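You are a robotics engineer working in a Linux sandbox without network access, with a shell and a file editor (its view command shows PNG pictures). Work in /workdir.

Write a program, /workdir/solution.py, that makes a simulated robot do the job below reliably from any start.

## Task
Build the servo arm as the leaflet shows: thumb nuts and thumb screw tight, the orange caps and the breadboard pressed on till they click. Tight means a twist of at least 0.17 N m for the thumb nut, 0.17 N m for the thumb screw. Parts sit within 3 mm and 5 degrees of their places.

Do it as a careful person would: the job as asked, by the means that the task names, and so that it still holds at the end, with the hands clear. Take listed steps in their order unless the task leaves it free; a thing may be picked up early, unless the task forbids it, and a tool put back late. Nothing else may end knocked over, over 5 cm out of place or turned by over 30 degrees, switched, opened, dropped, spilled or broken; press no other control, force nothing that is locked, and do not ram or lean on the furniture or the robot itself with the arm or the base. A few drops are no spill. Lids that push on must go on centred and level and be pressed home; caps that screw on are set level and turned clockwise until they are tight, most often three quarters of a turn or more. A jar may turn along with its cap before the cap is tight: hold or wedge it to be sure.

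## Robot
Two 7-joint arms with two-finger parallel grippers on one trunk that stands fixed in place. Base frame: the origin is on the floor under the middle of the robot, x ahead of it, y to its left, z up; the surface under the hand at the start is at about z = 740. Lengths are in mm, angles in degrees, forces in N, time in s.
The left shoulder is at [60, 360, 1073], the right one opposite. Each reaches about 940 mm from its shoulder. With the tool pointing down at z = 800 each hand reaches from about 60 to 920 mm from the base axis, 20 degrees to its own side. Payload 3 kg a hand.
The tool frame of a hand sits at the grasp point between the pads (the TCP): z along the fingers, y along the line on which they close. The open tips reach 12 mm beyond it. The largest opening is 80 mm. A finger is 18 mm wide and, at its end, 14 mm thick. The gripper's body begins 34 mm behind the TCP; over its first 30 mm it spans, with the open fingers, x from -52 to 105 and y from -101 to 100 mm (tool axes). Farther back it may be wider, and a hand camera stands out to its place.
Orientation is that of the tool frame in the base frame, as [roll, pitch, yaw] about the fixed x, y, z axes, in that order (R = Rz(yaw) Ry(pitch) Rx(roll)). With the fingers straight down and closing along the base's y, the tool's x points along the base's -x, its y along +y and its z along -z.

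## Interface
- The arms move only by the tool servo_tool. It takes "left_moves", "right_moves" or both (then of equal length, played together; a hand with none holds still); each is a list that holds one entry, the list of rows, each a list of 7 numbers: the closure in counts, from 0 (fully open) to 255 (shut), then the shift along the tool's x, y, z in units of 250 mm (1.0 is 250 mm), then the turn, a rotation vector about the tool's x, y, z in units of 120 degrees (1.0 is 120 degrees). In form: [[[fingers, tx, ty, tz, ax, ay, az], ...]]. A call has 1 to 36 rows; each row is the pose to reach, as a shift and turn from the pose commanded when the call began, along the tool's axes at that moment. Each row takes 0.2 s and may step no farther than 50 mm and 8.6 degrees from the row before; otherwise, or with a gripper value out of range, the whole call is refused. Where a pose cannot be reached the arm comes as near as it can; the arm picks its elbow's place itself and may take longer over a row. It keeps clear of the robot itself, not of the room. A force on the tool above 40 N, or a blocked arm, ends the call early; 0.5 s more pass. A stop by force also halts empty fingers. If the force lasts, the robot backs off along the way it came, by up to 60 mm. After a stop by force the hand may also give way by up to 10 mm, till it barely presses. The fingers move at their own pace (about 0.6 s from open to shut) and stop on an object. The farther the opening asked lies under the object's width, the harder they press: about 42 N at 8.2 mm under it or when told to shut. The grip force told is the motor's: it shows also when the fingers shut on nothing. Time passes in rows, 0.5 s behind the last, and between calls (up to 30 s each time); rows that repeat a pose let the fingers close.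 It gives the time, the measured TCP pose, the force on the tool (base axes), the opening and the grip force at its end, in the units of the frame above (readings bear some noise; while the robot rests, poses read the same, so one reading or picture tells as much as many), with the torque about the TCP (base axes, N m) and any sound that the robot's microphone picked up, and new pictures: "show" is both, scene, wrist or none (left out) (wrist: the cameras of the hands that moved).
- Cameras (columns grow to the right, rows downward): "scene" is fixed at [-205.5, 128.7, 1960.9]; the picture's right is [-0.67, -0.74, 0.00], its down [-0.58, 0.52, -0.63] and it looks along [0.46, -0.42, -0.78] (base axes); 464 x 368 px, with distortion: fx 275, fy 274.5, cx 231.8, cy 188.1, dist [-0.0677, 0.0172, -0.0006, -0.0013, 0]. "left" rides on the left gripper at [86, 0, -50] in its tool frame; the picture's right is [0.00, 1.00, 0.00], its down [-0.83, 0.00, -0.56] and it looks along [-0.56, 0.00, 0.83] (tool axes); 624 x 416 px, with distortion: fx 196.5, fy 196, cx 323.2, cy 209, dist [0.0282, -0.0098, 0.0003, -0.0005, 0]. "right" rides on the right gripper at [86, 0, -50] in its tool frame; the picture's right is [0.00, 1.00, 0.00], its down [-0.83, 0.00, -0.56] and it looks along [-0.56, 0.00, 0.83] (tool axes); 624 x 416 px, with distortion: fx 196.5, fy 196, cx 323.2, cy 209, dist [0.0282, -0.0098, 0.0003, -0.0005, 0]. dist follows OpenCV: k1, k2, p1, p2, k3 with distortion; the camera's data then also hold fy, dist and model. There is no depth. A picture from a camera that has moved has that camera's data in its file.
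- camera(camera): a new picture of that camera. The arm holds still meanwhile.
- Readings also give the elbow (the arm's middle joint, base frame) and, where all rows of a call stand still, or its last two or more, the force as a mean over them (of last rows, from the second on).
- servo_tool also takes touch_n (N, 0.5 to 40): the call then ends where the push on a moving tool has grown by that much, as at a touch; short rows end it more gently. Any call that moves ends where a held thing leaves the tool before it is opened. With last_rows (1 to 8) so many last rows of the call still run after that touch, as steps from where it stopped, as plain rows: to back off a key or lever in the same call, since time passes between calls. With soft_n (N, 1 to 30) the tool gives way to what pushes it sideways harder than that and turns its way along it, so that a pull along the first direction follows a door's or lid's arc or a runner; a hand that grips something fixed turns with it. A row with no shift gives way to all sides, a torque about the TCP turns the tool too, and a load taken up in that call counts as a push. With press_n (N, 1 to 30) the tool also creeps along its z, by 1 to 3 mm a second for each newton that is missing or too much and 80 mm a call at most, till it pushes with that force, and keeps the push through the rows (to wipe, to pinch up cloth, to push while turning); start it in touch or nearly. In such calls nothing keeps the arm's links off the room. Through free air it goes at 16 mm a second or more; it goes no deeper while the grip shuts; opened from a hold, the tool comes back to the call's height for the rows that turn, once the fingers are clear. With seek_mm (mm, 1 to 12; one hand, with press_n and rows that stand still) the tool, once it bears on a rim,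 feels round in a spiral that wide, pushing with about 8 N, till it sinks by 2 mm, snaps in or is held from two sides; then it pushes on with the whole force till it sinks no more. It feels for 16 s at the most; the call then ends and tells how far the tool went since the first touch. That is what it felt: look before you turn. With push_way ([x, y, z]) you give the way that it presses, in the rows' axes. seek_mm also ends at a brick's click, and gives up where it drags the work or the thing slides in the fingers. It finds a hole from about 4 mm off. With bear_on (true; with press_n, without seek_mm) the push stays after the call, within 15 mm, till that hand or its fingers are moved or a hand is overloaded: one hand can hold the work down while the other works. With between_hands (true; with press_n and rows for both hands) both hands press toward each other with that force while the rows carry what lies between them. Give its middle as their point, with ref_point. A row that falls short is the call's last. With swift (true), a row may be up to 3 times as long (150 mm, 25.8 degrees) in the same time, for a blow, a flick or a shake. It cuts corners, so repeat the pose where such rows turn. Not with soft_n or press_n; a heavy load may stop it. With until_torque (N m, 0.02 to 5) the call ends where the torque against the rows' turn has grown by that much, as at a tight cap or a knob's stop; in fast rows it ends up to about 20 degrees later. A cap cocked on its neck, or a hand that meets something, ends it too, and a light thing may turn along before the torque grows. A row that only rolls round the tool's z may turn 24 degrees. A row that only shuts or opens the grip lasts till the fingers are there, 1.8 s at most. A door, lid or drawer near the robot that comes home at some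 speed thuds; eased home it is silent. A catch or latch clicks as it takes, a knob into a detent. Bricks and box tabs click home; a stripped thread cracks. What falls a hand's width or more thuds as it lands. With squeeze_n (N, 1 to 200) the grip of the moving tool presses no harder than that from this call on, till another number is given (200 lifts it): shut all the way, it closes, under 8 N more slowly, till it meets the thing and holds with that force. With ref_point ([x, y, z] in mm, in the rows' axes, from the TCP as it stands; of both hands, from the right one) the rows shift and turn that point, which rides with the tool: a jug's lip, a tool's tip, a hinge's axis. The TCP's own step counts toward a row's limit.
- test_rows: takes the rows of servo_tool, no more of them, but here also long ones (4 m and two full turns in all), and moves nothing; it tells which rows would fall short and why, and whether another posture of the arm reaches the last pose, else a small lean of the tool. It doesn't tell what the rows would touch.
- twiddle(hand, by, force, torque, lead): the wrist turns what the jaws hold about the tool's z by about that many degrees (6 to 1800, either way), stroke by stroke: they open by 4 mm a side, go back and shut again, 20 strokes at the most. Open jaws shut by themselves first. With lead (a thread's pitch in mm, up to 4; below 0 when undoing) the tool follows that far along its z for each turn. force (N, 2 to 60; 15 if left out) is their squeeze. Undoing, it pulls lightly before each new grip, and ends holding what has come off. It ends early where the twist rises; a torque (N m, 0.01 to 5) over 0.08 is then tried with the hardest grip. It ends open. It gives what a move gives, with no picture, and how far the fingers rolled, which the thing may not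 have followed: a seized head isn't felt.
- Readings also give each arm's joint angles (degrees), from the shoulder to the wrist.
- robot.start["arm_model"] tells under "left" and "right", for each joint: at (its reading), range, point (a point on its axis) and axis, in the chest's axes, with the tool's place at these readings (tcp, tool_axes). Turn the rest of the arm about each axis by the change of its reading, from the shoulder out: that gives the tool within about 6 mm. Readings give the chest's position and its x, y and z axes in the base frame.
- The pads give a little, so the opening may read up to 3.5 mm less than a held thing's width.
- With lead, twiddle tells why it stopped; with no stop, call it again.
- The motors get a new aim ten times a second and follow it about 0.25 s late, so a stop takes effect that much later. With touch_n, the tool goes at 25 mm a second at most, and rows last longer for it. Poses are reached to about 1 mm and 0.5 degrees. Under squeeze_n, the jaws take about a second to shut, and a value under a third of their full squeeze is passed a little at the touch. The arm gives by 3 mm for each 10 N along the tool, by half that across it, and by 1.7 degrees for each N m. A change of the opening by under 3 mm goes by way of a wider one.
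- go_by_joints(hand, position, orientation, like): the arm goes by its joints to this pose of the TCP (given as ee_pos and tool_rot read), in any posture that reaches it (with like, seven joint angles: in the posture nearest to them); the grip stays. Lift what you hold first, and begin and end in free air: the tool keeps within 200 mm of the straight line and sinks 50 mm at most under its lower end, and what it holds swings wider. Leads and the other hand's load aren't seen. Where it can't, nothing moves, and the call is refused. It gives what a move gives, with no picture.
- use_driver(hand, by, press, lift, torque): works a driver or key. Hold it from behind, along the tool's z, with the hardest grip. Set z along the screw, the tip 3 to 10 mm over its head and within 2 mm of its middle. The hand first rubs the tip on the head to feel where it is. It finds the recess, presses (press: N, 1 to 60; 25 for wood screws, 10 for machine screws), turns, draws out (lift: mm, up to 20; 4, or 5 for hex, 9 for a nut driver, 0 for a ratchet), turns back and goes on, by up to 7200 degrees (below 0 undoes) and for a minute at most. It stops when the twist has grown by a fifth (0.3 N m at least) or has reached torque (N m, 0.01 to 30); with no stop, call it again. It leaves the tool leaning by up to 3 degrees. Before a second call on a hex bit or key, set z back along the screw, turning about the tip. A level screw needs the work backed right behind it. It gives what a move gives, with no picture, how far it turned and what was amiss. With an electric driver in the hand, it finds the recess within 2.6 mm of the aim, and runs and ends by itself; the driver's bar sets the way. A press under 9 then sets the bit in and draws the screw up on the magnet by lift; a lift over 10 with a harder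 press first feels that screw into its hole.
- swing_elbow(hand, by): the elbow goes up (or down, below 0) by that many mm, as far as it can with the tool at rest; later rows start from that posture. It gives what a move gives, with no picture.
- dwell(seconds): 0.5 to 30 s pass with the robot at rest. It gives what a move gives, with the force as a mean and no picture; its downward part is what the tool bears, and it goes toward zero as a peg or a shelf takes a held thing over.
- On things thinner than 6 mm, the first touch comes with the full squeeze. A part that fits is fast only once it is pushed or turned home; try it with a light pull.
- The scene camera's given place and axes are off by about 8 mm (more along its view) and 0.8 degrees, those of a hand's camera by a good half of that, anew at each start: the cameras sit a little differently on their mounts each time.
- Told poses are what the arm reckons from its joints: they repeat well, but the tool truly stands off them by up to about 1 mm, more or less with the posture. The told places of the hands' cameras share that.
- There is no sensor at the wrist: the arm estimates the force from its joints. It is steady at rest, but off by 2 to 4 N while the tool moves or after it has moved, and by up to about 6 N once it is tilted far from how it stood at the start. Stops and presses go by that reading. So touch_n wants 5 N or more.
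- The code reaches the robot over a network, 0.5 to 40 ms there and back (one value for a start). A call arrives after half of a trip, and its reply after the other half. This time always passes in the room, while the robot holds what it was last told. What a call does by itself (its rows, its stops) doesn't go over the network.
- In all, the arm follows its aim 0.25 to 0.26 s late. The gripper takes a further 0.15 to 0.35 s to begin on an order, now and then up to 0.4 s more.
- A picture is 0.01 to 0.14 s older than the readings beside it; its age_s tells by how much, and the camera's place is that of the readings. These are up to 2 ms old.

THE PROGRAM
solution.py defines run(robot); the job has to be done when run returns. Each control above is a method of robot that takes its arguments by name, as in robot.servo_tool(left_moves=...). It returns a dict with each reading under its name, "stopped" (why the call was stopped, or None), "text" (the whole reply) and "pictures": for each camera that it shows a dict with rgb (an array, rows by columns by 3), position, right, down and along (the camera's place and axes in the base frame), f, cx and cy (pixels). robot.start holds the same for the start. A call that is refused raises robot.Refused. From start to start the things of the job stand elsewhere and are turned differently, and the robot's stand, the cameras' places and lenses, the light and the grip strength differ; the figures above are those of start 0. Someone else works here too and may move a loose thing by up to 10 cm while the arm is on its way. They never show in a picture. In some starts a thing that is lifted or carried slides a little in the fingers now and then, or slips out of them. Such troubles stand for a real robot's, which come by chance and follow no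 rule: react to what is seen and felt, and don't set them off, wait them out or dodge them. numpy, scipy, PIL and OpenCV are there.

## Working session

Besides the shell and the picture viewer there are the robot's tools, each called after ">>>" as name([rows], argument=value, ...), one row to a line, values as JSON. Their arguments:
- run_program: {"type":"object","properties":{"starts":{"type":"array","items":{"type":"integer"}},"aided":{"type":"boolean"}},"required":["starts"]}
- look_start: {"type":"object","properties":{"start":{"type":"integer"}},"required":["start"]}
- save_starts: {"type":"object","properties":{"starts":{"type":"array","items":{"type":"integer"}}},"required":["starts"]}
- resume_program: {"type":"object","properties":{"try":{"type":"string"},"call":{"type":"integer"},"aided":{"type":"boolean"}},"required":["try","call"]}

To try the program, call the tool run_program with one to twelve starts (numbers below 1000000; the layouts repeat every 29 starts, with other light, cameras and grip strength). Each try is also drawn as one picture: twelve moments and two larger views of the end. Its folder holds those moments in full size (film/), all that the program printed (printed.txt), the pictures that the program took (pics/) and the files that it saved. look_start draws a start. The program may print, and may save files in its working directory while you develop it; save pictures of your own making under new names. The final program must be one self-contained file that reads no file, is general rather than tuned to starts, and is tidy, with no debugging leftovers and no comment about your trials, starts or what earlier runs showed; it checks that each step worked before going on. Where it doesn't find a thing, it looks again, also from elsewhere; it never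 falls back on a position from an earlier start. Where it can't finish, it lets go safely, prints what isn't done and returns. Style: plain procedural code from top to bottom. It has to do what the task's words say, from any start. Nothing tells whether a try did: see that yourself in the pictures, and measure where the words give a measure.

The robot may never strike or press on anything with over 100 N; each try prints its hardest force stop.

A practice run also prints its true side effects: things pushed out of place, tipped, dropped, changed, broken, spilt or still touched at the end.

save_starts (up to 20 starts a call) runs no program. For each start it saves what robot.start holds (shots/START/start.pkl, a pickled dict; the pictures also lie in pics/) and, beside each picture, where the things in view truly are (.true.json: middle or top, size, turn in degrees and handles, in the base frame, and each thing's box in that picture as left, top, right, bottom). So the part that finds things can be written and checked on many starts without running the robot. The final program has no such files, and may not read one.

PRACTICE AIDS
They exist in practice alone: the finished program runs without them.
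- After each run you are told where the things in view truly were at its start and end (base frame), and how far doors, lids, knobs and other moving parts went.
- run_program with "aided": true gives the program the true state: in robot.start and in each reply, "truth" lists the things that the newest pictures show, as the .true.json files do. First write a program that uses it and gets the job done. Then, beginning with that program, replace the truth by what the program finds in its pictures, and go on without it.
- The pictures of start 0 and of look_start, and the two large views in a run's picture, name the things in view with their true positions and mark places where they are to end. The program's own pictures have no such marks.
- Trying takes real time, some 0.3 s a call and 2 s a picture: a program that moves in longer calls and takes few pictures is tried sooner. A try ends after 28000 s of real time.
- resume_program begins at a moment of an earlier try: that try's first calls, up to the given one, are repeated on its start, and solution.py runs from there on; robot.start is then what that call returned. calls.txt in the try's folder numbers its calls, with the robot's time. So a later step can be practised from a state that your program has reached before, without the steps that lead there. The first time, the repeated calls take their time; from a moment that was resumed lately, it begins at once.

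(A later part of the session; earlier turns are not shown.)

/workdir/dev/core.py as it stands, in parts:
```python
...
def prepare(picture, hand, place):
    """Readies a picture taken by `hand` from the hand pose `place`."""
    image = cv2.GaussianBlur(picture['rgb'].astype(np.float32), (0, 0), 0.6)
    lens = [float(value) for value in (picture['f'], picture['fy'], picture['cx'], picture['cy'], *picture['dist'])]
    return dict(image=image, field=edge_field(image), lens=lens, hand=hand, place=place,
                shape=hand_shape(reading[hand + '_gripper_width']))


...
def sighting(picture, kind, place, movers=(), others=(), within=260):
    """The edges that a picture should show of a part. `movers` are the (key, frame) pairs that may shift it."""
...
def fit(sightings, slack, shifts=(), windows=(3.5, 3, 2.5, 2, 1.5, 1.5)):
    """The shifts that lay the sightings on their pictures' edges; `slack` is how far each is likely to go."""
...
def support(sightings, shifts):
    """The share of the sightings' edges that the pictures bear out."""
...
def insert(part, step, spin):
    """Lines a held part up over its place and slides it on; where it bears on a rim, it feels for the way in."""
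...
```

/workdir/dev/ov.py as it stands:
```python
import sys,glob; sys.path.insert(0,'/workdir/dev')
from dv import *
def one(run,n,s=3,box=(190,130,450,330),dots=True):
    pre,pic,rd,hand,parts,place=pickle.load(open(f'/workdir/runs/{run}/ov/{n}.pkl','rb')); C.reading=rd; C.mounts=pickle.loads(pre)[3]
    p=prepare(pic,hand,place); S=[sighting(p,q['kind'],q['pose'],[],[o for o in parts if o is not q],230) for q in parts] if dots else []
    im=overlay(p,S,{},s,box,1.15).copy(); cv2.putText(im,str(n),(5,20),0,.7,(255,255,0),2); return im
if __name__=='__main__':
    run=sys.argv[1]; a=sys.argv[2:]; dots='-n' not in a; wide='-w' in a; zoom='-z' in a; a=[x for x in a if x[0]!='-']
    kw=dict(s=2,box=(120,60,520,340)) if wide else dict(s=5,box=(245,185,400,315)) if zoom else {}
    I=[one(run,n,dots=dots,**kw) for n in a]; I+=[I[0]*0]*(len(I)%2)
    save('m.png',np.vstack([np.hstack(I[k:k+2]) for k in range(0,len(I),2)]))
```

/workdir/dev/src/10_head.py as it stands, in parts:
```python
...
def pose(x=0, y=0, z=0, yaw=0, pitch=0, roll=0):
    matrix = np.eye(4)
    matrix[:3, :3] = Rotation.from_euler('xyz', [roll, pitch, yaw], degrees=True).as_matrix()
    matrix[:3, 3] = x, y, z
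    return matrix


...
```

```bash
cd /workdir; awk '/=== left claw/,/=== breadboard/' runs/023_start1/log.txt | grep -v '^  [0-9]* \(pick\|let_go\) ' | cut -c1-220 | grep -v 'move      . n[0-9]* .*F\[[-0-9. ]* -\?[0-2]\.[0-9]\] .* t[0-9]* [0-9.]*s $' | head -90
```

```text
=== left claw finger call 551 t 868 real 1695
  REL base [768.1 -19.9 748.8] -90.4 boom [57.8 1.0 61.9 0.2]; clamp [-20.5 -0.4 37.9 -0.6]; mount [-20.8 0.0 32.9 0.2]; counte [-125.2 -0.3 29.0 -0.0]; counte [-125.0 -0.1 9.0 0.0]; pan se [-20.6 -0.2 11.9 0.2]; right  
  LOOK 554 dz-0.11 mat748.5 SUB cover 0.69 d[0.1 -0.1 -0.3]; T-cover[-0.8 -0.6 -0.5]0 1.6s
  556 move      r n5 [695.2 -307.6 772.9] y90 e[0.1 -0.5 0.5] 0.4 F[0.0 -0.3 -0.2] Tz-0.07 w53.9/0.1 t876 1.4s {'touch_n': 10}
  LOOK 561 dz-0.01 mat748.4 SUB base 0.86 d[0.2 0.2 0.0]; boom:61; right:17; left :60; HELD cover 0.88 d[0.3 0.0 0.3] r[-0.1 -0.6 0.0]; claw :22; thumb:6; T-base[-0.7 0.1 -0.4]1; T-cover[0.3 -0.2 -1.0]-0 2.4s
  LOOK 563 dz-0.11 mat748.3 SUB base 0.87 d[0.2 -0.3 -0.1]; boom:79; right:20; left :56; HELD cover 0.83 d[0.1 0.0 0.1] r[0.0 -0.1 -0.0]; thumb:13; T-base[-1.0 -0.1 -0.5]1; T-cover[-0.2 -0.2 -0.9]0 tilt1 2.3s
  565 insert    r n1 [768.4 -131.6 855.9] y90 e[0.3 0.0 -0.1] 0.1 F[0.7 -1.8 -0.5] Tz-0.09 w45.3/33.9 t887 1.4s 
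  566 insert    r n1 [768.4 -131.6 855.9] y90 e[-0.5 -0.7 0.3] 0.2 F[-2.0 -0.9 -0.7] Tz-0.18 w45.3/34.3 t888 1.1s 
  567 insert    r n1 [768.1 -131.9 856.0] y90 e[-0.1 1.1 0.1] 0.0 F[-0.4 0.0 0.5] Tz-0.20 w45.3/34.1 t889 1.0s 
  568 insert    r n1 [768.2 -131.4 855.9] y90 e[-0.2 -0.8 -0.1] 0.3 F[0.6 -1.0 -0.5] Tz-0.18 w45.3/33.6 t889 1.3s 
  570 move      r n3 [767.9 -131.8 839.6] y90 e[0.7 -0.1 2.0] 0.1 F[-0.9 -1.3 1.1] Tz-0.13 w45.3/33.9 t892 6.2s {'touch_n': 10}
  LOOK 573 dz0.06 mat748.4 SUB base 0.89 d[-0.1 0.3 -0.0]; boom:85; right:18; left :71; SUB cover 0.83 d[-0.0 0.1 -0.0]; claw :36; thumb:19; T-base[-0.8 0.0 -0.4]1; T-cover[-0.6 0.7 -0.5]-0 2.3s
=== cover call 573 t 896 real 1747
  REL base [768.2 -20.0 748.6] -90.5 boom [57.7 1.0 61.9 0.3]; clamp [-20.5 -0.4 37.9 -0.6]; mount [-20.8 0.0 32.9 0.2]; counte [-125.2 -0.3 29.0 -0.0]; counte [-125.0 -0.1 9.0 0.0]; pan se [-20.6 -0.2 11.9 0.2]; right  
  LOOK 576 dz-0.12 mat748.3 base:86; SUB cap 0.91 d[0.5 0.1 0.0]; T-cap[-0.3 -0.5 -0.7]0 2.1s
  578 move      r n5 [688.7 -247.5 768.8] y30 e[0.1 0.6 1.1] 0.1 F[-1.2 -0.7 -0.1] Tz-0.10 w21.7/0.0 t905 2.2s {'touch_n': 10}
  LOOK 586 dz-0.14 mat748.1 SUB base 0.57 d[-0.1 -0.1 -0.3]; boom:64; clamp:87; mount:22; right:20; left :73; cover:73; claw :36; thumb:16; glide:83; HELD cap 0.67 d[2.9 0.0 -0.3] r[0.1 -9.6 0.0]; T-base[-0.3 0.1 -0.7]0 
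  LOOK 588 dz0.07 mat748.2 SUB base 0.71 d[0.0 -0.1 -0.1]; boom:59; clamp:80; mount:30; right:25; left :77; cover:58; claw :49; thumb:12; glide:77; HELD cap 0.76 d[-0.0 0.0 -0.0] r[0.0 0.1 0.0]; T-base[-0.4 0.1 -0.6]0 2.
  590 insert    r n1 [756.9 -130.9 860.7] y30 e[-0.4 0.3 0.1] 0.2 F[1.5 -0.5 -0.3] Tz-0.23 w13.0/34.0 t919 1.4s 
  591 insert    r n1 [756.7 -130.7 860.8] y30 e[-0.1 0.0 0.1] 0.2 F[1.6 -1.4 0.0] Tz-0.25 w13.0/33.7 t920 1.3s 
    ! 593 servo_tool heard: snap | stopped in row 6 (right hand): TOUCH
  593 move      r n7 [756.9 -130.5 836.3] y30 e[-0.1 1.0 12.8] 0.1 F[-1.3 1.4 1.4] Tz-0.14 w13.0/33.3 t923 13.9s {'touch_n': 15}
  LOOK 596 dz0.00 mat748.2 SUB base 0.66 d[-0.2 -0.3 0.1]; boom:54; clamp:81; right:22; left :16; cover:57; claw :22; thumb:13; SUB cap 0.22 d[-0.2 0.0 0.3]; T-base[-0.7 0.3 -0.6]0 2.1s
=== cap call 596 t 926 real 1813
  REL base [768.3 -19.7 748.4] -90.7 boom [57.7 0.8 61.9 0.8]; clamp [-20.5 -0.2 37.9 -0.3]; mount [-20.8 0.0 32.9 0.2]; counte [-125.2 -0.3 29.0 -0.0]; counte [-125.0 -0.1 9.0 0.0]; pan se [-20.6 -0.2 11.9 0.2]; right  
  LOOK 599 dz0.00 mat748.2 SUB cap 0.88 d[1.2 -0.2 0.0]; T-cap[-0.6 -0.4 -0.8]0 1.8s
  601 move      r n5 [620.4 -304.4 768.7] y15 e[0.3 0.3 -0.4] 0.4 F[-1.1 -0.4 0.1] Tz-0.12 w21.4/0.1 t935 1.8s {'touch_n': 10}
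  LOOK 606 dz-0.21 mat748.0 SUB base 0.70 d[-0.1 -1.0 0.0]; boom:53; clamp:82; mount:2; right:18; left :18; cover:53; claw :24; thumb:8; cap:9; HELD cap 0.52 d[5.5 -0.0 -1.5] r[-0.0 -17.4 0.0]; T-base[-0.6 0.1 -0.8]0 3.1
    ! 607 servo_tool right hand out of reach, approached as far as the arm can: row 3 (row 3: the arm is stretched; short by 4.0 mm and 4.0 degrees)
  LOOK 608 dz0.10 mat748.1 SUB base 0.88 d[0.1 0.1 0.1]; boom:51; clamp:62; mount:78; right:18; left :26; cover:62; claw :26; thumb:3; cap:20; HELD cap 0.58 d[0.0 0.1 0.0] r[0.1 -0.1 0.0]; T-base[-0.6 -0.0 -0.7]0 3.3s
    ! 609 servo_tool right hand out of reach, approached as far as the arm can: row 1 (row 1: the arm is stretched; short by 5.0 mm and 2.0 degrees)
    ! 610 servo_tool right hand out of reach, approached as far as the arm can: row 1 (row 1: the arm is stretched; short by 7.0 mm and 3.0 degrees)
  610 insert    r n1 [781.4 -131.1 866.2] y15 e[-1.3 -0.8 6.9] 2.5 F[1.3 -0.9 -0.4] Tz-0.14 w12.7/34.3 t948 1.3s 
    ! 611 servo_tool right hand out of reach, approached as far as the arm can: row 1 (row 1: the arm is stretched; short by 6.0 mm and 2.0 degrees)
  611 insert    r n1 [781.2 -131.1 866.1] y15 e[-1.1 -0.8 5.9] 2.4 F[0.2 -0.2 -0.8] Tz-0.14 w12.7/33.9 t948 1.3s 
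    ! 612 servo_tool right hand out of reach, approached as far as the arm can: row 1 (row 1: the arm is stretched; short by 6.0 mm and 2.0 degrees)
  612 insert    r n1 [781.2 -131.1 865.7] y15 e[-1.0 -0.8 6.5] 2.4 F[0.6 0.0 -0.9] Tz-0.13 w12.7/34.2 t949 1.2s 
    ! 613 servo_tool right hand out of reach, approached as far as the arm can: row 1 (row 1: the arm is stretched; short by 6.0 mm and 2.0 degrees)
  613 insert    r n1 [781.3 -131.1 865.8] y15 e[-2.5 -0.6 5.1] 2.2 F[0.1 -2.5 -1.6] Tz-0.23 w12.7/33.6 t950 1.3s 
    ! 615 servo_tool stopped in row 6 (right hand): TOUCH
  615 move      r n7 [778.7 -132.0 838.5] y15 e[1.0 0.3 19.3] 0.4 F[1.2 -0.4 2.0] Tz-0.20 w12.7/33.8 t954 10.9s {'touch_n': 15}
    ! 617 servo_tool right hand out of reach, approached as far as the arm can: row 1 (row 1: the arm is stretched; short by 5.0 mm and 3.0 degrees)
  LOOK 618 dz-0.14 mat748.0 SUB base 0.87 d[0.0 0.3 -0.2]; boom:67; clamp:66; mount:76; right:24; left :12; cover:69; claw :28; thumb:11; cap:22; HELD cap 0.55 d[-0.0 -0.0 0.0] r[0.0 0.0 0.0]; T-base[-0.3 -0.0 -0.8]0 3.1
    ! 619 servo_tool right hand out of reach, approached as far as the arm can: row 1 (row 1: the arm is stretched; short by 4.0 mm and 3.0 degrees)
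    ! 620 servo_tool right hand out of reach, approached as far as the arm can: row 1 (row 1: the arm is stretched; short by 3.0 mm and 2.0 degrees)
  620 insert    r n1 [780.2 -131.5 863.8] y15 e[-2.4 -0.4 2.1] 1.9 F[0.6 -1.7 -0.8] Tz-0.20 w12.7/33.7 t958 1.8s 
    ! 621 servo_tool right hand out of reach, approached as far as the arm can: row 1 (row 1: the arm is stretched; short by 4.0 mm and 2.0 degrees)
  621 insert    r n1 [780.0 -131.3 863.8] y15 e[-2.8 -1.5 1.6] 2.0 F[-0.2 0.0 0.3] Tz-0.20 w12.7/33.8 t959 1.4s 
    ! 622 servo_tool right hand out of reach, approached as far as the arm can: row 1 (row 1: the arm is stretched; short by 4.0 mm and 2.0 degrees)
  622 insert    r n1 [779.8 -131.5 863.6] y15 e[-3.8 -1.5 0.5] 1.5 F[-0.7 -1.9 0.3] Tz-0.19 w12.7/34.3 t960 2.5s 
    ! 623 servo_tool right hand out of reach, approached as far as the arm can: row 1 (row 1: the arm is stretched; short by 4.0 mm and 1.0 degrees)
  623 insert    r n1 [779.5 -131.6 863.2] y15 e[-3.4 -1.2 1.8] 1.7 F[0.3 -1.6 -0.1] Tz-0.21 w12.7/34.4 t961 1.7s 
    ! 625 servo_tool stopped in row 6 (right hand): TOUCH
  625 move      r n8 [776.0 -132.9 836.4] y15 e[0.4 0.1 21.4] 0.5 F[-1.1 -0.4 3.0] Tz-0.01 w12.7/33.9 t964 18.4s {'touch_n': 18}
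    ! 627 servo_tool right hand out of reach, approached as far as the arm can: row 1 (row 1: the arm is stretched; short by 6.0 mm and 2.0 degrees)
  LOOK 628 dz0.03 mat748.0 SUB base 0.89 d[-0.1 -0.1 0.1]; boom:64; clamp:70; mount:75; right:24; left :11; cover:63; claw :26; thumb:6; cap:31; HELD cap 0.61 d[-2.4 0.0 1.5] r[0.1 6.8 0.0]; T-base[-0.4 0.0 -0.8]0 3.6s
    ! 631 servo_tool stopped in row 8 (right hand): TOUCH
  631 move      r n8 [780.7 -131.0 832.5] y15 e[0.9 0.5 18.3] 0.7 F[-1.9 -0.2 2.7] Tz-0.15 w12.7/34.2 t972 19.1s {'touch_n': 21}
  LOOK 634 dz-0.02 mat748.0 SUB base 0.90 d[-0.3 -0.2 0.1]; boom:64; clamp:72; mount:64; right:20; left :10; cover:68; claw :32; thumb:10; cap:23; HELD cap 0.65 d[0.0 0.0 0.0] r[0.1 -0.1 0.0]; T-base[-0.7 0.3 -0.8]0 3.4s
  636 insert    r n1 [780.8 -130.8 861.0] y15 e[0.2 -0.3 0.2] 0.2 F[-0.8 -1.1 0.0] Tz-0.03 w12.7/34.1 t976 1.4s 
  637 insert    r n1 [780.9 -130.8 861.0] y15 e[0.0 -0.2 0.1] 0.1 F[-0.5 -0.7 -0.3] Tz-0.04 w12.7/33.6 t977 1.4s 
  638 insert    r n1 [780.8 -130.8 861.0] y15 e[0.6 0.5 -0.8] 0.1 F[-0.1 -0.3 -0.7] Tz-0.03 w12.7/33.6 t978 1.5s 
  639 insert    r n1 [781.0 -130.5 860.7] y15 e[-0.8 0.0 0.1] 0.1 F[-0.1 -2.0 -0.6] Tz-0.12 w12.7/34.1 t979 1.7s 
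    ! 641 servo_tool heard: snap | stopped in row 9 (right hand): TOUCH
  641 move      r n9 [780.9 -130.8 830.4] y15 e[1.3 0.2 18.9] 0.8 F[-0.7 -1.1 3.9] Tz-0.03 w12.7/33.7 t982 22.9s {'touch_n': 24}
  LOOK 644 dz-0.18 mat747.8 SUB base 0.89 d[-0.2 0.2 0.1]; boom:63; clamp:55; mount:75; right:20; left :17; cover:60; claw :38; thumb:5; cap:38; SUB cap 0.77 d[0.1 -0.4 -0.1]; T-base[-0.5 0.5 -1.0]0 2.7s
=== cap call 644 t 986 real 2020
  REL base [768.5 -19.5 748.0] -90.6 boom [57.5 0.5 61.8 0.4]; clamp [-20.5 0.0 37.9 -0.4]; mount [-20.9 0.6 32.9 -0.2]; counte [-125.2 -0.3 29.0 -0.0]; counte [-125.0 -0.1 9.0 0.0]; pan se [-20.7 0.4 11.9 -0.2]; right  
  LOOK 649 dz0.30 mat748.1 SUB breadboard 0.81 d[1.9 1.6 -0.0]; T-bread[0.5 -1.3 -0.4]0 2.2s
  651 move      l n5 [625.5 255.7 768.1] y-82 e[0.6 -0.3 0.8] 0.1 F[1.8 -0.1 -0.8] Tz0.02 w43.1/0.0 t999 1.7s {'touch_n': 10}
  LOOK 661 dz0.72 mat748.8 SUB base 0.77 d[-1.1 -1.7 0.2]; count:68; count:69; HELD breadboard 0.70 d[-0.0 0.2 0.6] r[0.1 0.8 -0.1]; thumb:12; T-base[-0.3 -0.0 0.0]1; T-bread[0.5 -1.8 -0.8]0 3.1s
  LOOK 663 dz0.35 mat749.2 SUB base 0.77 d[-0.1 -0.2 -0.2]; boom:70; clamp:38; count:83; count:72; HELD breadboard 0.78 d[0.4 -0.1 0.4] r[-0.3 -1.0 -0.1]; pan s:22; horn:48; thumb:10; T-base[-0.4 0.1 0.4]0; T-bread[0.4 -
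  665 insert    l n1 [769.7 105.7 824.8] y-90 e[-0.4 0.1 -0.1] 0.2 F[1.5 -0.5 -2.0] Tz0.14 w34.7/34.4 t1014 2.3s 
  666 insert    l n1 [769.7 105.7 824.7] y-90 e[0.3 -0.7 -0.5] 0.3 F[2.2 -0.2 -1.0] Tz0.20 w34.7/34.4 t1015 1.9s 
  667 insert    l n1 [769.9 105.5 824.6] y-90 e[-0.4 0.5 -0.3] 0.5 F[1.3 -0.3 -1.2] Tz0.14 w34.7/34.0 t1016 1.7s 
  668 insert    l n1 [769.7 105.8 824.6] y-90 e[1.1 -0.2 0.5] 0.1 F[0.8 -1.0 -1.4] Tz0.14 w34.7/33.4 t1017 1.7s 
    ! 670 servo_tool heard: snap | stopped in row 6 (left hand): TOUCH
  670 move      l n7 [770.3 105.3 799.7] y-90 e[-0.2 -0.7 14.0] 0.1 F[-0.7 -2.3 0.2] Tz0.07 w34.7/33.7 t1020 19.3s {'touch_n': 15}
  LOOK 673 dz-0.03 mat749.1 SUB base 0.76 d[-0.2 0.0 -0.2]; boom:80; clamp:89; count:81; count:73; SUB breadboard 0.79 d[-0.1 0.4 -0.1]; pan s:70; horn:60; thumb:14; thumb:88; T-base[-0.4 0.3 0.3]0; T-bread[0.3 0.1 -0.1]
=== breadboard call 673 t 1024 real 2118
```

View /workdir/runs/023_start1/film.png

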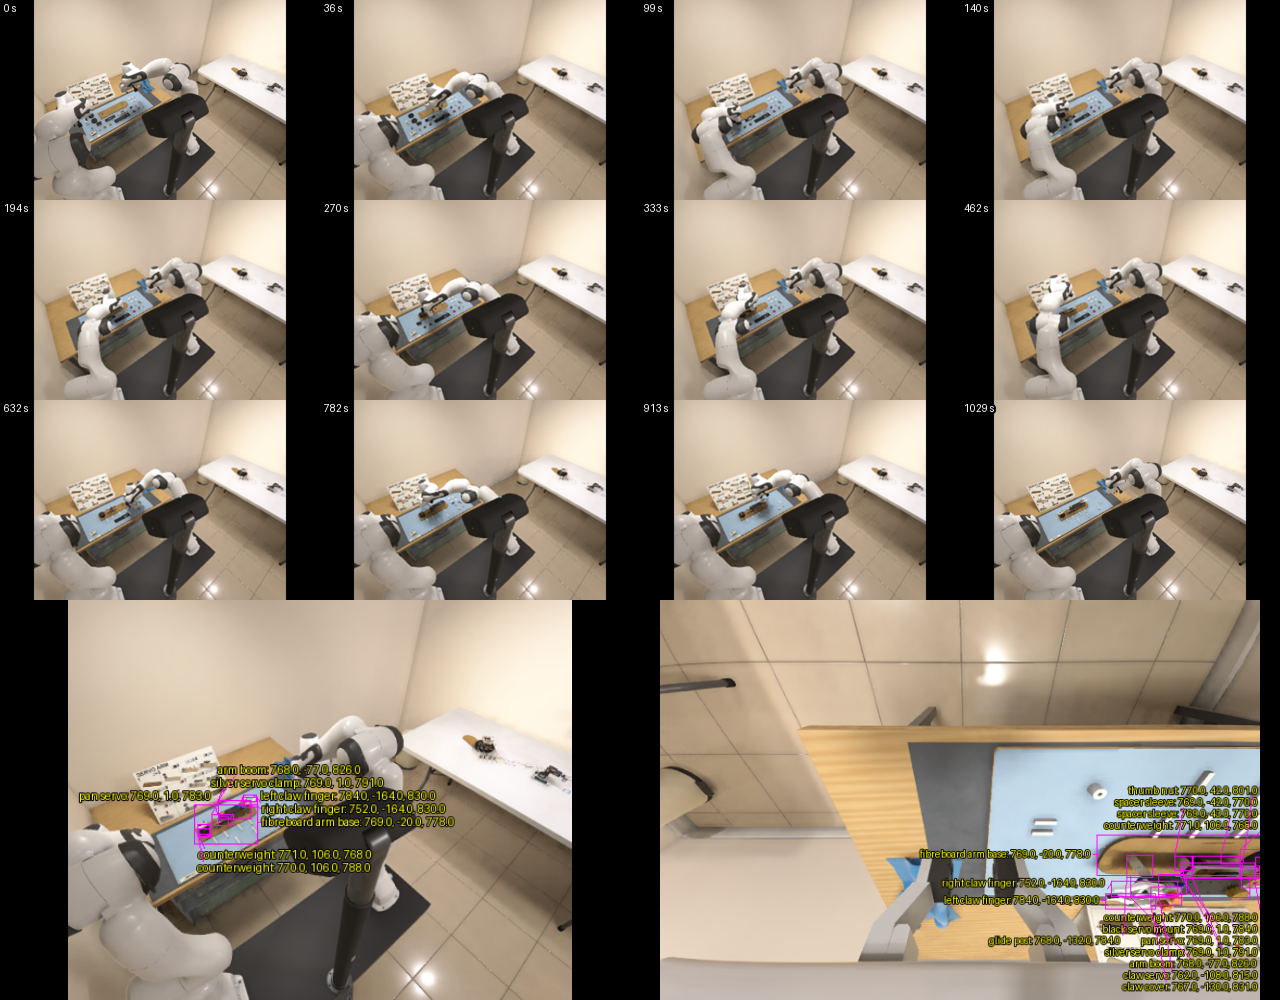

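```bash
cd /workdir; for s in 1 4; do echo "### $s"; awk '/=== boom/,/=== thumb screw/' runs/023_start$s/log.txt | grep -E 'twist_ris|thread|tighten|torque|LOOK|touch' | cut -c1-175 | sed 's/servo_tool stopped//; s/; the commanded.*//'; done; python dev/ov.py 023_start1 482 586 606 596 -z
```

```text
### 1
  LOOK 430 dz-0.14 mat747.9 SUB thumb screw 0.76 d[0.8 -0.6 -0.0] 2.6s
  432 move      r n5 [620.5 -248.9 787.8] y60 e[0.3 -0.3 0.4] 0.3 F[-1.4 0.3 0.0] Tz-0.28 w32.9/0.1 t682 1.4s {'touch_n': 10}
  LOOK 442 dz-0.04 mat747.8 SUB base 0.67 d[-0.2 -0.8 0.1]; boom:68; clamp:55; mount:42; count:79; count:43; pan s:77; horn:70; HELD thumb screw 0.52 d[-0.6 -0.1 0.8] r[-0.1 1
  LOOK 444 dz0.09 mat747.9 SUB base 0.65 d[0.4 0.4 -0.0]; boom:66; clamp:54; mount:55; count:81; count:48; pan s:43; horn:49; HELD thumb screw 0.55 d[-0.1 -0.0 -0.0] r[-0.1 0.
  449 move      r n3 [768.6 -8.9 836.4] y-167 e[-0.3 -0.2 1.7] 0.1 F[-0.6 -0.5 0.1] Tz-0.07 w23.9/33.9 t703 5.1s {'touch_n': 10}
  450 thread_ca r n16 [768.3 -9.1 837.4] y-47 e[0.7 -0.6 0.1] 0.3 F[-1.7 -2.8 -1.7] Tz-0.36 w23.9/34.1 t706 24.3s 
  452 tighten   r n11 [768.7 -9.3 838.0] y-166 e[-0.1 0.4 4.1] 0.7 F[-1.5 -0.1 -0.9] Tz-0.07 w32.9/0.0 t712 10.4s 
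  454 tighten   r n1 [768.8 -8.8 829.5] y-168 e[0.9 0.2 0.4] 0.1 F[0.3 0.5 0.8] Tz-0.01 w32.9/0.0 t713 0.8s 
  455 tighten   r n1 [769.2 -8.8 829.6] y-168 e[-0.2 -0.7 0.1] 0.4 F[0.5 0.2 0.9] Tz-0.09 w32.9/0.2 t714 0.7s 
  456 tighten   r n1 [769.0 -9.1 829.5] y-167 e[0.5 0.7 0.7] 0.2 F[-0.6 0.4 -1.0] Tz-0.26 w32.9/0.2 t715 0.8s 
  457 tighten   r n1 [769.2 -8.7 829.7] y-168 e[-0.3 -0.4 -1.1] 0.1 F[0.1 -0.4 -2.0] Tz-0.26 w32.9/0.0 t716 0.7s 
  458 twist_ris r n11 [768.9 -9.1 827.9] y-48 e[-0.6 0.0 0.5] 0.3 F[-0.5 0.4 -0.6] Tz-0.09 w23.9/34.0 t718 20.5s {'until_torque': 0.2}
  459 twist_ris r n12 [768.3 -9.1 829.1] y-168 e[0.3 0.1 -0.4] 0.4 F[-1.7 0.6 -0.1] Tz-0.16 w32.9/0.1 t722 5.7s 
  460 twist_ris r n11 [768.6 -9.0 828.0] y-47 e[-0.3 -0.3 0.3] 0.4 F[-1.2 -1.1 -1.1] Tz-0.17 w23.9/33.5 t725 19.8s {'until_torque': 0.2}
  461 twist_ris r n12 [768.3 -9.3 829.0] y-167 e[0.2 0.6 -0.2] 0.6 F[0.1 -1.5 -1.0] Tz-0.30 w32.9/0.0 t728 4.5s 
  462 twist_ris r n11 [768.5 -8.7 828.1] y-47 e[-0.0 -0.1 0.2] 0.6 F[-2.8 -0.1 0.1] Tz-0.21 w23.9/34.2 t731 22.1s {'until_torque': 0.2}
  463 twist_ris r n12 [768.5 -8.8 829.0] y-167 e[0.0 -0.7 -0.2] 0.4 F[0.7 -1.4 -1.7] Tz-0.27 w32.9/0.1 t735 6.6s 
  464 twist_ris r n11 [768.5 -9.5 828.1] y-46 e[0.1 0.1 -0.8] 0.4 F[1.1 -1.4 -1.0] Tz-0.37 w23.9/34.1 t738 22.3s {'until_torque': 0.2}
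  465 twist_ris r n12 [768.6 -9.4 828.0] y-166 e[0.5 -0.0 0.6] 0.5 F[0.5 -0.2 -1.2] Tz-0.18 w32.9/0.1 t741 5.7s 
  466 twist_ris r n11 [769.1 -9.4 827.9] y-46 e[-1.0 0.9 0.3] 0.7 F[-1.6 1.0 -0.3] Tz-0.14 w23.9/34.0 t744 23.6s {'until_torque': 0.2}
  467 twist_ris r n12 [768.1 -8.5 828.9] y-166 e[0.3 -1.2 -0.1] 0.7 F[-0.1 -0.8 -0.5] Tz0.04 w32.9/0.0 t748 6.1s 
  468 twist_ris r n11 [768.4 -9.7 828.1] y-46 e[-0.0 0.0 -0.5] 0.4 F[0.9 0.5 -0.3] Tz-0.16 w23.9/33.8 t751 20.3s {'until_torque': 0.2}
  469 twist_ris r n12 [768.4 -9.7 828.3] y-166 e[-0.1 0.7 0.7] 0.4 F[-0.7 0.4 -0.2] Tz-0.03 w32.9/0.2 t754 4.6s 
  470 twist_ris r n11 [768.3 -9.0 828.3] y-45 e[-0.3 -0.2 0.2] 0.5 F[0.3 -1.0 1.2] Tz-0.36 w23.9/33.4 t757 23.7s {'until_torque': 0.2}
  471 twist_ris r n12 [768.0 -9.2 829.2] y-165 e[0.3 0.7 -1.0] 0.5 F[-0.6 0.3 0.5] Tz-0.21 w32.9/0.1 t761 6.2s 
  472 twist_ris r n11 [768.3 -8.5 827.5] y-45 e[0.1 -0.4 0.3] 0.4 F[-0.8 0.6 -2.3] Tz-0.07 w23.9/34.0 t764 17.1s {'until_torque': 0.2}
  473 twist_ris r n12 [768.4 -8.9 828.5] y-165 e[0.4 -0.5 0.2] 0.6 F[0.0 -1.0 -0.1] Tz-0.16 w32.9/0.0 t767 4.5s 
    ! 474  in row 6 (right hand): the torque grew by the amount asked
  474 twist_ris r n11 [768.8 -9.4 828.0] y-45 e[0.2 -0.6 -0.1] 172.9 F[1.6 -0.6 -0.6] Tz-0.25 w23.6/34.3 t769 6.7s {'until_torque': 0.2}
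  475 twist_ris r n4 [769.0 -10.0 828.1] y-165 e[-0.7 0.2 0.2] 0.9 F[0.8 0.1 -1.3] Tz-0.21 w32.5/0.1 t771 3.0s 
    ! 476  in row 11 (right hand): the torque grew by the amount asked
  476 twist_ris r n11 [768.3 -9.8 828.2] y156 e[-0.2 0.0 0.4] 5.2 F[0.2 -0.7 -0.6] Tz-0.33 w23.6/33.6 t775 13.7s {'until_torque': 0.27}
  477 twist_ris r n3 [768.1 -9.8 828.7] y-164 e[-0.0 0.3 -0.8] 0.5 F[-1.5 -1.3 -0.9] Tz-0.07 w32.5/0.2 t776 2.1s 
    ! 478  in row 4 (right hand): the torque grew by the amount asked
  478 twist_ris r n5 [768.1 -9.5 827.9] y-179 e[0.2 -0.2 1.2] 12.1 F[-1.2 1.2 -1.2] Tz-0.17 w23.6/33.8 t778 5.4s {'until_torque': 0.2}
  479 twist_ris r n2 [768.3 -9.7 829.1] y-163 e[-0.1 0.2 0.1] 0.1 F[-0.3 -0.6 -2.1] Tz-0.18 w32.5/0.0 t779 3.2s 
  LOOK 482 dz0.13 mat748.0 SUB base 0.66 d[-0.1 -0.2 0.0]; boom:69; clamp:61; mount:46; count:76; count:47; pan s:63; SUB thumb screw 0.50 d[1.4 -4.7 0.4]; thumb:81; T-base[-0
### 4
  LOOK 447 dz-0.23 mat749.1 SUB thumb screw 0.80 d[0.5 0.6 -0.0] 1.8s
  449 move      r n5 [619.1 -239.3 789.1] y60 e[-0.1 -0.5 0.9] 0.2 F[1.9 -1.8 0.0] Tz0.01 w32.2/0.0 t709 1.5s {'touch_n': 10}
  LOOK 459 dz0.12 mat749.2 SUB base 0.80 d[0.5 -0.9 -0.0]; boom:73; clamp:64; mount:53; count:77; count:62; pan s:48; horn:84; HELD thumb screw 0.48 d[0.1 -0.1 0.2] r[-0.2 0.0
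  LOOK 461 dz0.02 mat749.2 SUB base 0.75 d[-0.4 0.0 0.1]; boom:76; clamp:64; mount:59; count:79; count:68; pan s:45; horn:78; HELD thumb screw 0.52 d[-0.0 0.0 0.0] r[-0.0 0.1 
  468 move      r n3 [768.1 -10.9 837.1] y-167 e[-0.2 0.0 1.3] 0.0 F[-0.4 -3.6 1.9] Tz0.08 w23.8/30.6 t731 3.7s {'touch_n': 10}
  469 thread_ca r n16 [767.9 -10.9 837.7] y-47 e[0.3 -0.3 0.2] 0.4 F[1.1 -1.9 2.0] Tz0.10 w23.8/30.7 t735 30.9s 
  471 tighten   r n11 [767.9 -11.3 838.0] y-167 e[0.0 1.1 4.3] 0.5 F[4.1 -2.3 -0.7] Tz0.09 w32.8/0.1 t739 5.9s 
  473 tighten   r n1 [768.1 -10.9 830.3] y-168 e[-0.1 -0.1 -0.4] 0.2 F[1.4 -1.9 0.1] Tz0.03 w32.8/0.0 t741 0.6s 
  474 twist_ris r n11 [768.0 -11.0 829.2] y-48 e[-0.4 -0.0 0.3] 0.2 F[-0.3 -1.9 -1.1] Tz0.07 w24.0/31.0 t745 26.9s {'until_torque': 0.2}
  475 twist_ris r n11 [767.6 -11.0 830.2] y-168 e[0.7 0.3 0.8] 0.6 F[1.5 -2.1 -0.6] Tz0.07 w33.0/0.1 t748 5.8s 
  476 twist_ris r n11 [768.3 -10.7 830.3] y-47 e[-0.6 -0.2 -0.7] 1.0 F[3.2 0.7 -0.4] Tz-0.01 w24.0/30.9 t751 22.3s {'until_torque': 0.2}
  477 twist_ris r n12 [767.7 -10.9 830.3] y-167 e[0.7 -0.1 -0.5] 0.7 F[2.1 -0.9 1.1] Tz0.11 w33.0/0.0 t755 6.7s 
  478 twist_ris r n11 [768.4 -11.0 829.1] y-47 e[-0.5 0.4 0.7] 0.5 F[1.1 -0.1 0.0] Tz0.01 w23.8/31.2 t758 19.5s {'until_torque': 0.2}
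  479 twist_ris r n12 [767.9 -10.6 830.5] y-167 e[0.8 -0.1 0.2] 0.5 F[2.6 -0.4 0.2] Tz-0.03 w32.8/0.0 t761 7.4s 
    ! 480  in row 2 (right hand): the torque grew by the amount asked
  480 twist_ris r n11 [768.7 -10.7 830.0] y-46 e[-0.0 0.0 -0.4] 119.8 F[1.6 -2.0 0.6] Tz-0.03 w23.8/31.3 t762 3.9s {'until_torque': 0.2}
  481 twist_ris r n2 [768.7 -10.7 829.6] y-166 e[-0.1 0.1 0.0] 0.3 F[2.5 -0.5 0.0] Tz0.01 w32.8/0.0 t764 4.8s 
  482 twist_ris r n11 [768.6 -10.6 829.5] y153 e[0.4 -0.6 0.2] 0.4 F[-0.2 -2.4 0.1] Tz-0.03 w23.8/31.0 t767 20.0s {'until_torque': 0.27}
  483 twist_ris r n3 [769.0 -11.2 829.8] y-167 e[-1.0 1.1 -0.0] 0.7 F[2.3 0.2 -0.1] Tz0.08 w32.8/0.1 t769 5.2s 
    ! 484  in row 5 (right hand): the torque grew by the amount asked
  484 twist_ris r n5 [768.0 -10.1 829.8] y178 e[0.7 -0.9 0.2] 0.4 F[3.3 -0.2 -1.3] Tz0.24 w23.5/30.5 t771 13.5s {'until_torque': 0.2}
  485 twist_ris r n2 [768.7 -11.0 830.0] y-166 e[-0.1 0.5 0.5] 0.4 F[1.8 -1.9 0.3] Tz0.03 w32.5/0.1 t772 3.3s 
  LOOK 488 dz0.06 mat749.3 SUB base 0.76 d[0.4 0.3 0.1]; boom:76; clamp:64; mount:56; count:78; count:66; pan s:52; SUB thumb screw 0.52 d[0.2 0.5 0.1]; thumb:82; glide:55; T-
```

View /workdir/view/m.png

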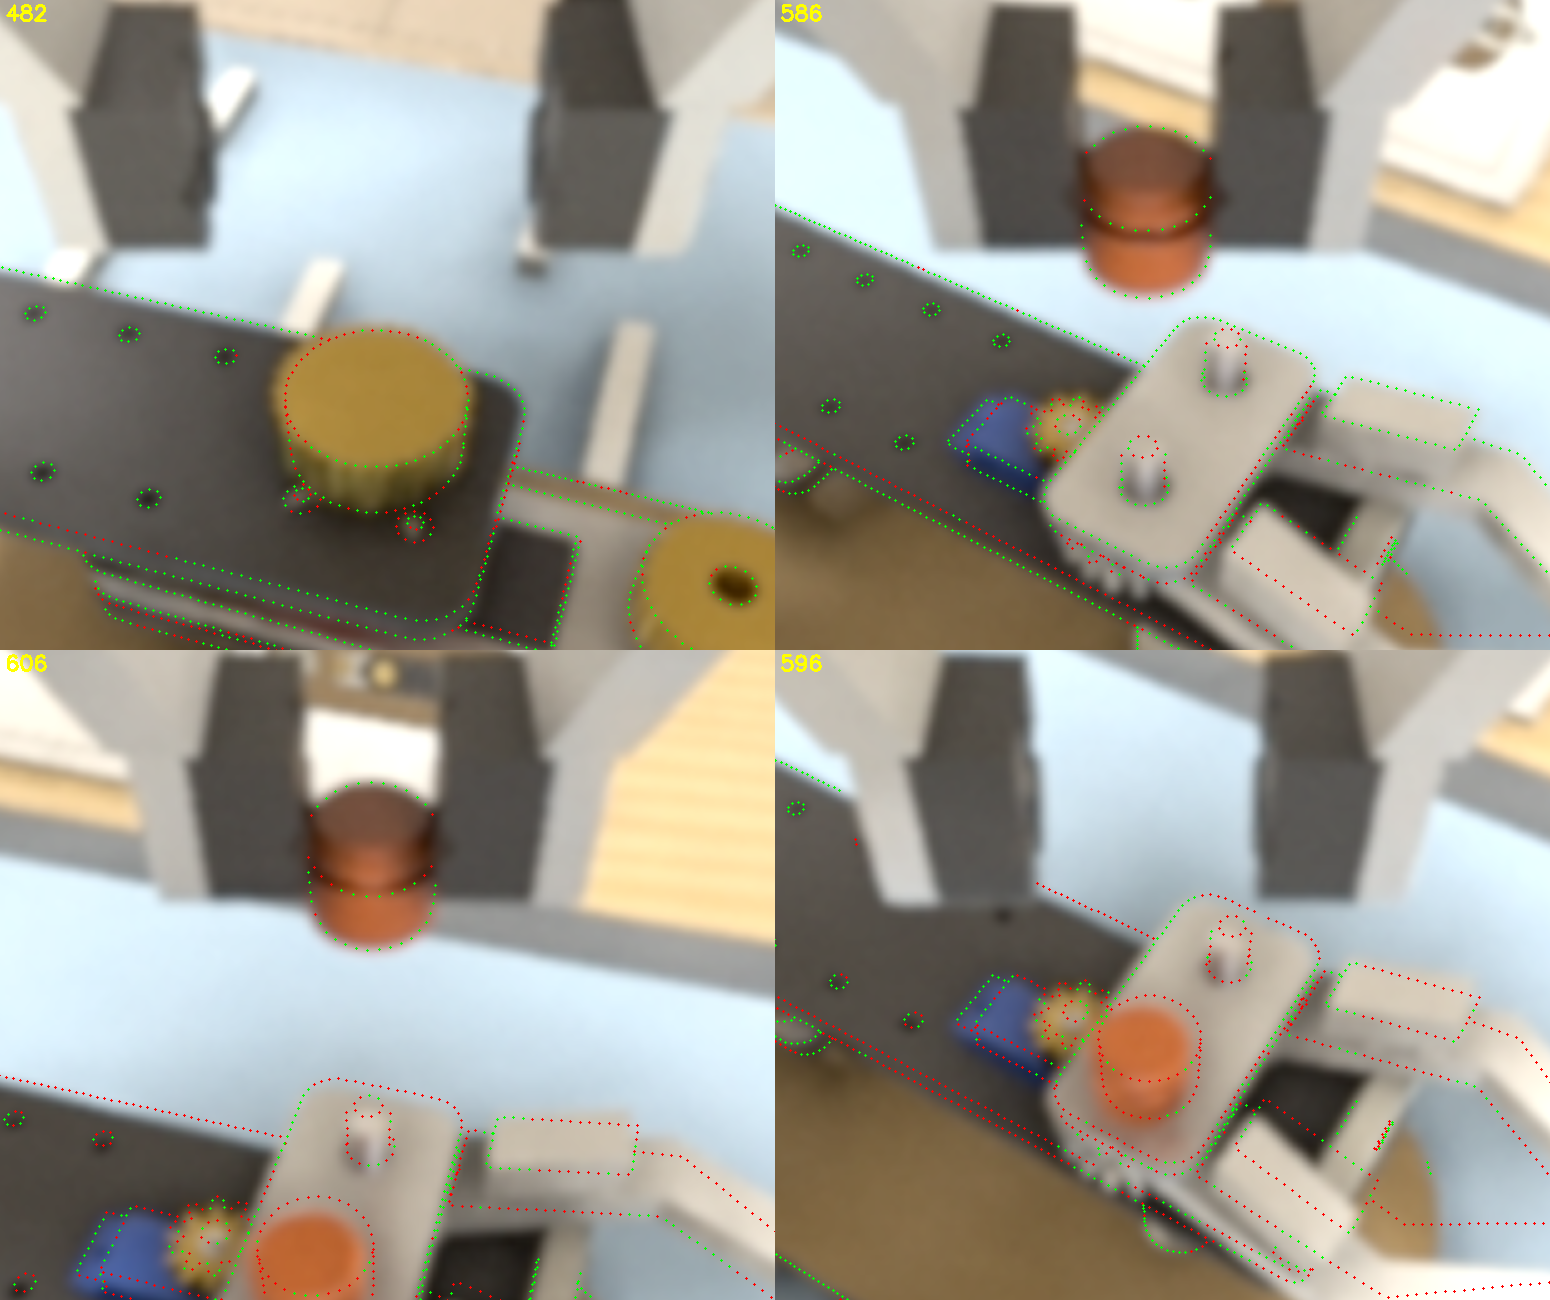

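```bash
cd /workdir; cat > /tmp/sz.py <<'EOF'
import sys; sys.path.insert(0,'/workdir/dev')
from dv import *
def load(run,n):
    pre,pic,rd,hand,parts,place=pickle.load(open(f'/workdir/runs/{run}/ov/{n}.pkl','rb')); C.reading=rd; C.mounts=pickle.loads(pre)[3]
    return prepare(pic,hand,place),parts,rd
for run,n in (('023_start1',482),('023_start2',552),('023_start4',488)):
    p,parts,rd=load(run,n); boom=next(q for q in parts if q['kind']=='boom'); out=[]
    for z in np.arange(-16,-5,.5):
        pl=boom['pose']@pose(-68.5,0,z); S=[sighting(p,'thumb screw',pl,[('a',pl)])]; sh=fit(S,{'a':(.2,.2,.2,0,0,0)},windows=(2,1.5))
        out.append(f"{z}:{support(S,sh)*100:.0f}")
    print(run,' '.join(out),[t for t in rd['truth'] if 'screw' in t['name']])
EOF
python /tmp/sz.py; awk '/=== boom/,/=== thumb screw/' runs/023_start2/log.txt | grep -E 'twist_ris|thread|torque' | grep -E 'until|thread_ca|torque' | cut -c1-150 | sed 's/servo_tool stopped//; s/; the commanded.*//'; grep -h 'TRUTH\|thumb screw' runs/023_start4/printed.txt | head -3;  for s in 1 2 4; do echo "## $s"; awk '/=== clamp/,/=== horn/' runs/023_start$s/log.txt | grep -E 'until|thread_ca|torque|===' | awk '/until_torque.: 0.2}/ && !p {n++; next} {print n" "$0; n=0}' | cut -c1-150 | sed 's/servo_tool stopped//; s/; the commanded.*//'; done
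```

```text
023_start1 -16.0:30 -15.5:25 -15.0:30 -14.5:31 -14.0:30 -13.5:30 -13.0:30 -12.5:36 -12.0:40 -11.5:56 -11.0:71 -10.5:70 -10.0:65 -9.5:54 -9.0:49 -8.5:48 -8.0:41 -7.5:34 -7.0:31 -6.5:31 -6.0:32 -5.5:31 [{'name': 'thumb screw', 'centre': [769.0, -9.0, 815.0], 'size': [25.0, 25.0, 31.0], 'yaw': -30.0, 'tilt': 0, 'foot_top_z': [800.0, 831.0]}]
023_start2 -16.0:11 -15.5:15 -15.0:16 -14.5:16 -14.0:17 -13.5:18 -13.0:17 -12.5:16 -12.0:24 -11.5:41 -11.0:45 -10.5:48 -10.0:43 -9.5:36 -9.0:25 -8.5:18 -8.0:12 -7.5:12 -7.0:9 -6.5:7 -6.0:12 -5.5:12 []
023_start4 -16.0:45 -15.5:33 -15.0:23 -14.5:22 -14.0:25 -13.5:24 -13.0:26 -12.5:31 -12.0:38 -11.5:38 -11.0:38 -10.5:31 -10.0:29 -9.5:35 -9.0:57 -8.5:61 -8.0:67 -7.5:58 -7.0:51 -6.5:42 -6.0:35 -5.5:27 []
  520 thread_ca r n16 [771.8 -11.0 838.5] y-47 e[-0.3 0.2 -0.3] 0.5 F[1.0 0.1 5.3] Tz-0.07 w23.8/36.8 t823 25.7s 
  528 twist_ris r n11 [771.5 -10.7 830.0] y-47 e[-0.1 0.1 0.1] 0.1 F[-1.1 0.6 1.9] Tz0.03 w23.8/37.3 t835 17.2s {'until_torque': 0.2}
  530 twist_ris r n11 [771.8 -11.6 830.1] y-47 e[-0.2 0.7 -0.1] 0.3 F[-2.5 -1.7 1.4] Tz-0.08 w23.8/36.8 t842 20.5s {'until_torque': 0.2}
  532 twist_ris r n11 [771.0 -11.0 829.0] y-47 e[0.5 -0.3 1.4] 0.8 F[0.7 0.9 0.7] Tz0.06 w23.8/36.9 t848 19.5s {'until_torque': 0.2}
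  534 twist_ris r n11 [772.2 -11.2 830.9] y-47 e[-1.1 1.2 -0.6] 0.5 F[-3.0 1.4 1.9] Tz-0.10 w23.8/37.3 t854 25.0s {'until_torque': 0.2}
  536 twist_ris r n11 [771.2 -10.9 830.3] y-46 e[-1.0 1.4 0.4] 0.6 F[-1.3 0.3 1.7] Tz-0.06 w23.8/37.1 t861 24.1s {'until_torque': 0.2}
  538 twist_ris r n11 [771.2 -10.7 830.4] y-45 e[-0.2 0.3 -0.2] 0.9 F[-1.1 0.0 0.3] Tz-0.03 w23.8/36.7 t867 23.5s {'until_torque': 0.2}
  540 twist_ris r n11 [771.5 -10.9 829.6] y-45 e[-0.3 0.2 0.8] 0.6 F[-2.5 -0.9 1.8] Tz-0.02 w23.8/36.7 t874 21.7s {'until_torque': 0.2}
  542 twist_ris r n11 [771.4 -10.9 830.4] y-44 e[-0.4 -0.1 0.4] 0.8 F[0.2 0.8 1.3] Tz0.03 w23.8/37.0 t880 22.7s {'until_torque': 0.2}
    ! 544  in row 6 (right hand): the torque grew by the amount asked
  544 twist_ris r n11 [772.0 -11.5 830.3] y-43 e[-1.0 0.7 0.9] 168.1 F[2.8 1.4 3.8] Tz-0.12 w23.4/37.1 t886 7.7s {'until_torque': 0.2}
    ! 546  in row 4 (right hand): the torque grew by the amount asked
  546 twist_ris r n11 [770.1 -11.0 831.1] y157 e[0.8 -0.1 0.1] 34.0 F[1.6 1.6 2.4] Tz-0.04 w23.8/36.9 t889 5.6s {'until_torque': 0.27}
    ! 548  in row 4 (right hand): the torque grew by the amount asked
  548 twist_ris r n5 [769.9 -11.6 831.8] y-179 e[0.9 0.4 -0.3] 13.0 F[1.9 -0.1 1.8] Tz-0.05 w23.8/37.2 t892 5.9s {'until_torque': 0.2}
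## 1
 === clamp call 240 t 352 real 526
0   259 thread_ca l n16 [769.6 42.1 817.0] y170 e[-0.4 -0.1 -0.2] 0.3 F[2.0 -0.3 0.7] Tz0.02 w23.6/33.9 t379 18.0s 
5     ! 273  in row 5 (left hand): the torque grew by the amount asked
1   275 twist_ris l n11 [769.8 42.2 812.4] y14 e[-0.3 -0.0 0.0] 0.6 F[1.0 0.5 -0.2] Tz0.06 w23.9/34.2 t427 12.6s {'until_torque': 0.27}
3     ! 283  in row 8 (left hand): the torque grew by the amount asked
1     ! 285  in row 3 (left hand): the torque grew by the amount asked
0   285 twist_ris l n11 [769.8 42.1 813.3] y17 e[-0.7 -0.5 0.0] 37.9 F[1.2 0.8 -0.6] Tz-0.13 w23.9/34.2 t452 2.4s {'until_torque': 0.27}
0     ! 287  in row 4 (left hand): the torque grew by the amount asked
1 === thumb nut call 291 t 460 real 788
0   311 thread_ca r n9 [768.1 -42.5 816.2] y30 e[-0.3 -0.1 -0.2] 0.7 F[-1.4 0.0 3.8] Tz-0.13 w24.2/34.0 t491 6.8s 
17     ! 353  in row 5 (right hand): the torque grew by the amount asked
1   355 twist_ris r n11 [769.4 -42.5 811.8] y119 e[-1.4 0.7 0.2] 0.4 F[-1.5 0.1 -0.2] Tz0.07 w23.9/33.8 t584 14.5s {'until_torque': 0.27}
0     ! 357  in row 3 (right hand): the torque grew by the amount asked
1 === thumb nut call 361 t 592 real 1090
0 === horn call 384 t 621 real 1134
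## 2
 === clamp call 315 t 476 real 676
0   334 thread_ca l n16 [770.9 41.6 817.6] y170 e[1.0 0.5 -0.6] 0.6 F[2.8 1.6 0.8] Tz0.02 w23.4/37.1 t504 15.1s 
8     ! 355  in row 4 (left hand): the torque grew by the amount asked
1     ! 357  in row 5 (left hand): the torque grew by the amount asked
0   357 twist_ris l n11 [771.6 41.7 813.0] y13 e[-0.1 0.1 0.2] 29.9 F[0.9 1.5 -0.5] Tz-0.27 w23.8/37.2 t575 4.7s {'until_torque': 0.27}
0     ! 359  in row 3 (left hand): the torque grew by the amount asked
1 === thumb nut call 363 t 582 real 965
0   380 thread_ca r n9 [770.0 -43.1 817.3] y30 e[-0.5 0.1 -0.2] 0.4 F[-4.7 0.5 4.5] Tz0.05 w24.2/37.6 t612 7.1s 
17     ! 421  in row 6 (right hand): the torque grew by the amount asked
1     ! 423  in row 3 (right hand): the torque grew by the amount asked
0   423 twist_ris r n11 [769.8 -43.3 813.5] y113 e[-0.0 0.3 0.0] 39.2 F[2.6 1.7 2.7] Tz-0.05 w23.8/36.5 t700 4.8s {'until_torque': 0.27}
0     ! 425  in row 3 (right hand): the torque grew by the amount asked
1 === thumb nut call 429 t 709 real 1260
0 === horn call 458 t 743 real 1314
## 4
 === clamp call 255 t 378 real 562
0   280 thread_ca l n16 [768.1 42.8 816.9] y170 e[0.2 -0.3 -0.3] 0.5 F[-2.3 -0.3 2.2] Tz0.01 w23.5/31.1 t415 16.1s 
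2     ! 289  in row 11 (left hand): the torque grew by the amount asked
1   291 twist_ris l n11 [768.4 42.4 812.1] y11 e[-0.8 0.5 -0.4] 0.4 F[-4.3 3.1 0.1] Tz-0.04 w23.5/30.9 t444 9.1s {'until_torque': 0.27}
5     ! 303  in row 11 (left hand): the torque grew by the amount asked
1     ! 305  in row 4 (left hand): the torque grew by the amount asked
0   305 twist_ris l n11 [768.6 42.9 812.2] y14 e[-0.7 -0.7 0.0] 32.7 F[-1.4 -0.7 0.1] Tz-0.04 w23.5/31.5 t483 4.3s {'until_torque': 0.27}
0     ! 307  in row 4 (left hand): the torque grew by the amount asked
1 === thumb nut call 311 t 491 real 826
0   330 thread_ca r n9 [766.4 -42.0 817.5] y30 e[0.6 0.2 -0.1] 0.3 F[-0.7 -2.3 3.7] Tz0.05 w24.0/31.1 t521 7.9s 
16     ! 367  in row 6 (right hand): the torque grew by the amount asked
1     ! 369  in row 5 (right hand): the torque grew by the amount asked
0   369 twist_ris r n11 [768.0 -44.3 813.9] y118 e[0.1 0.3 -0.1] 27.8 F[0.7 -1.4 1.2] Tz-0.10 w23.5/31.0 t610 7.7s {'until_torque': 0.27}
0     ! 371  in row 5 (right hand): the torque grew by the amount asked
1 === thumb nut call 375 t 618 real 1132
0 === horn call 402 t 651 real 1189
```

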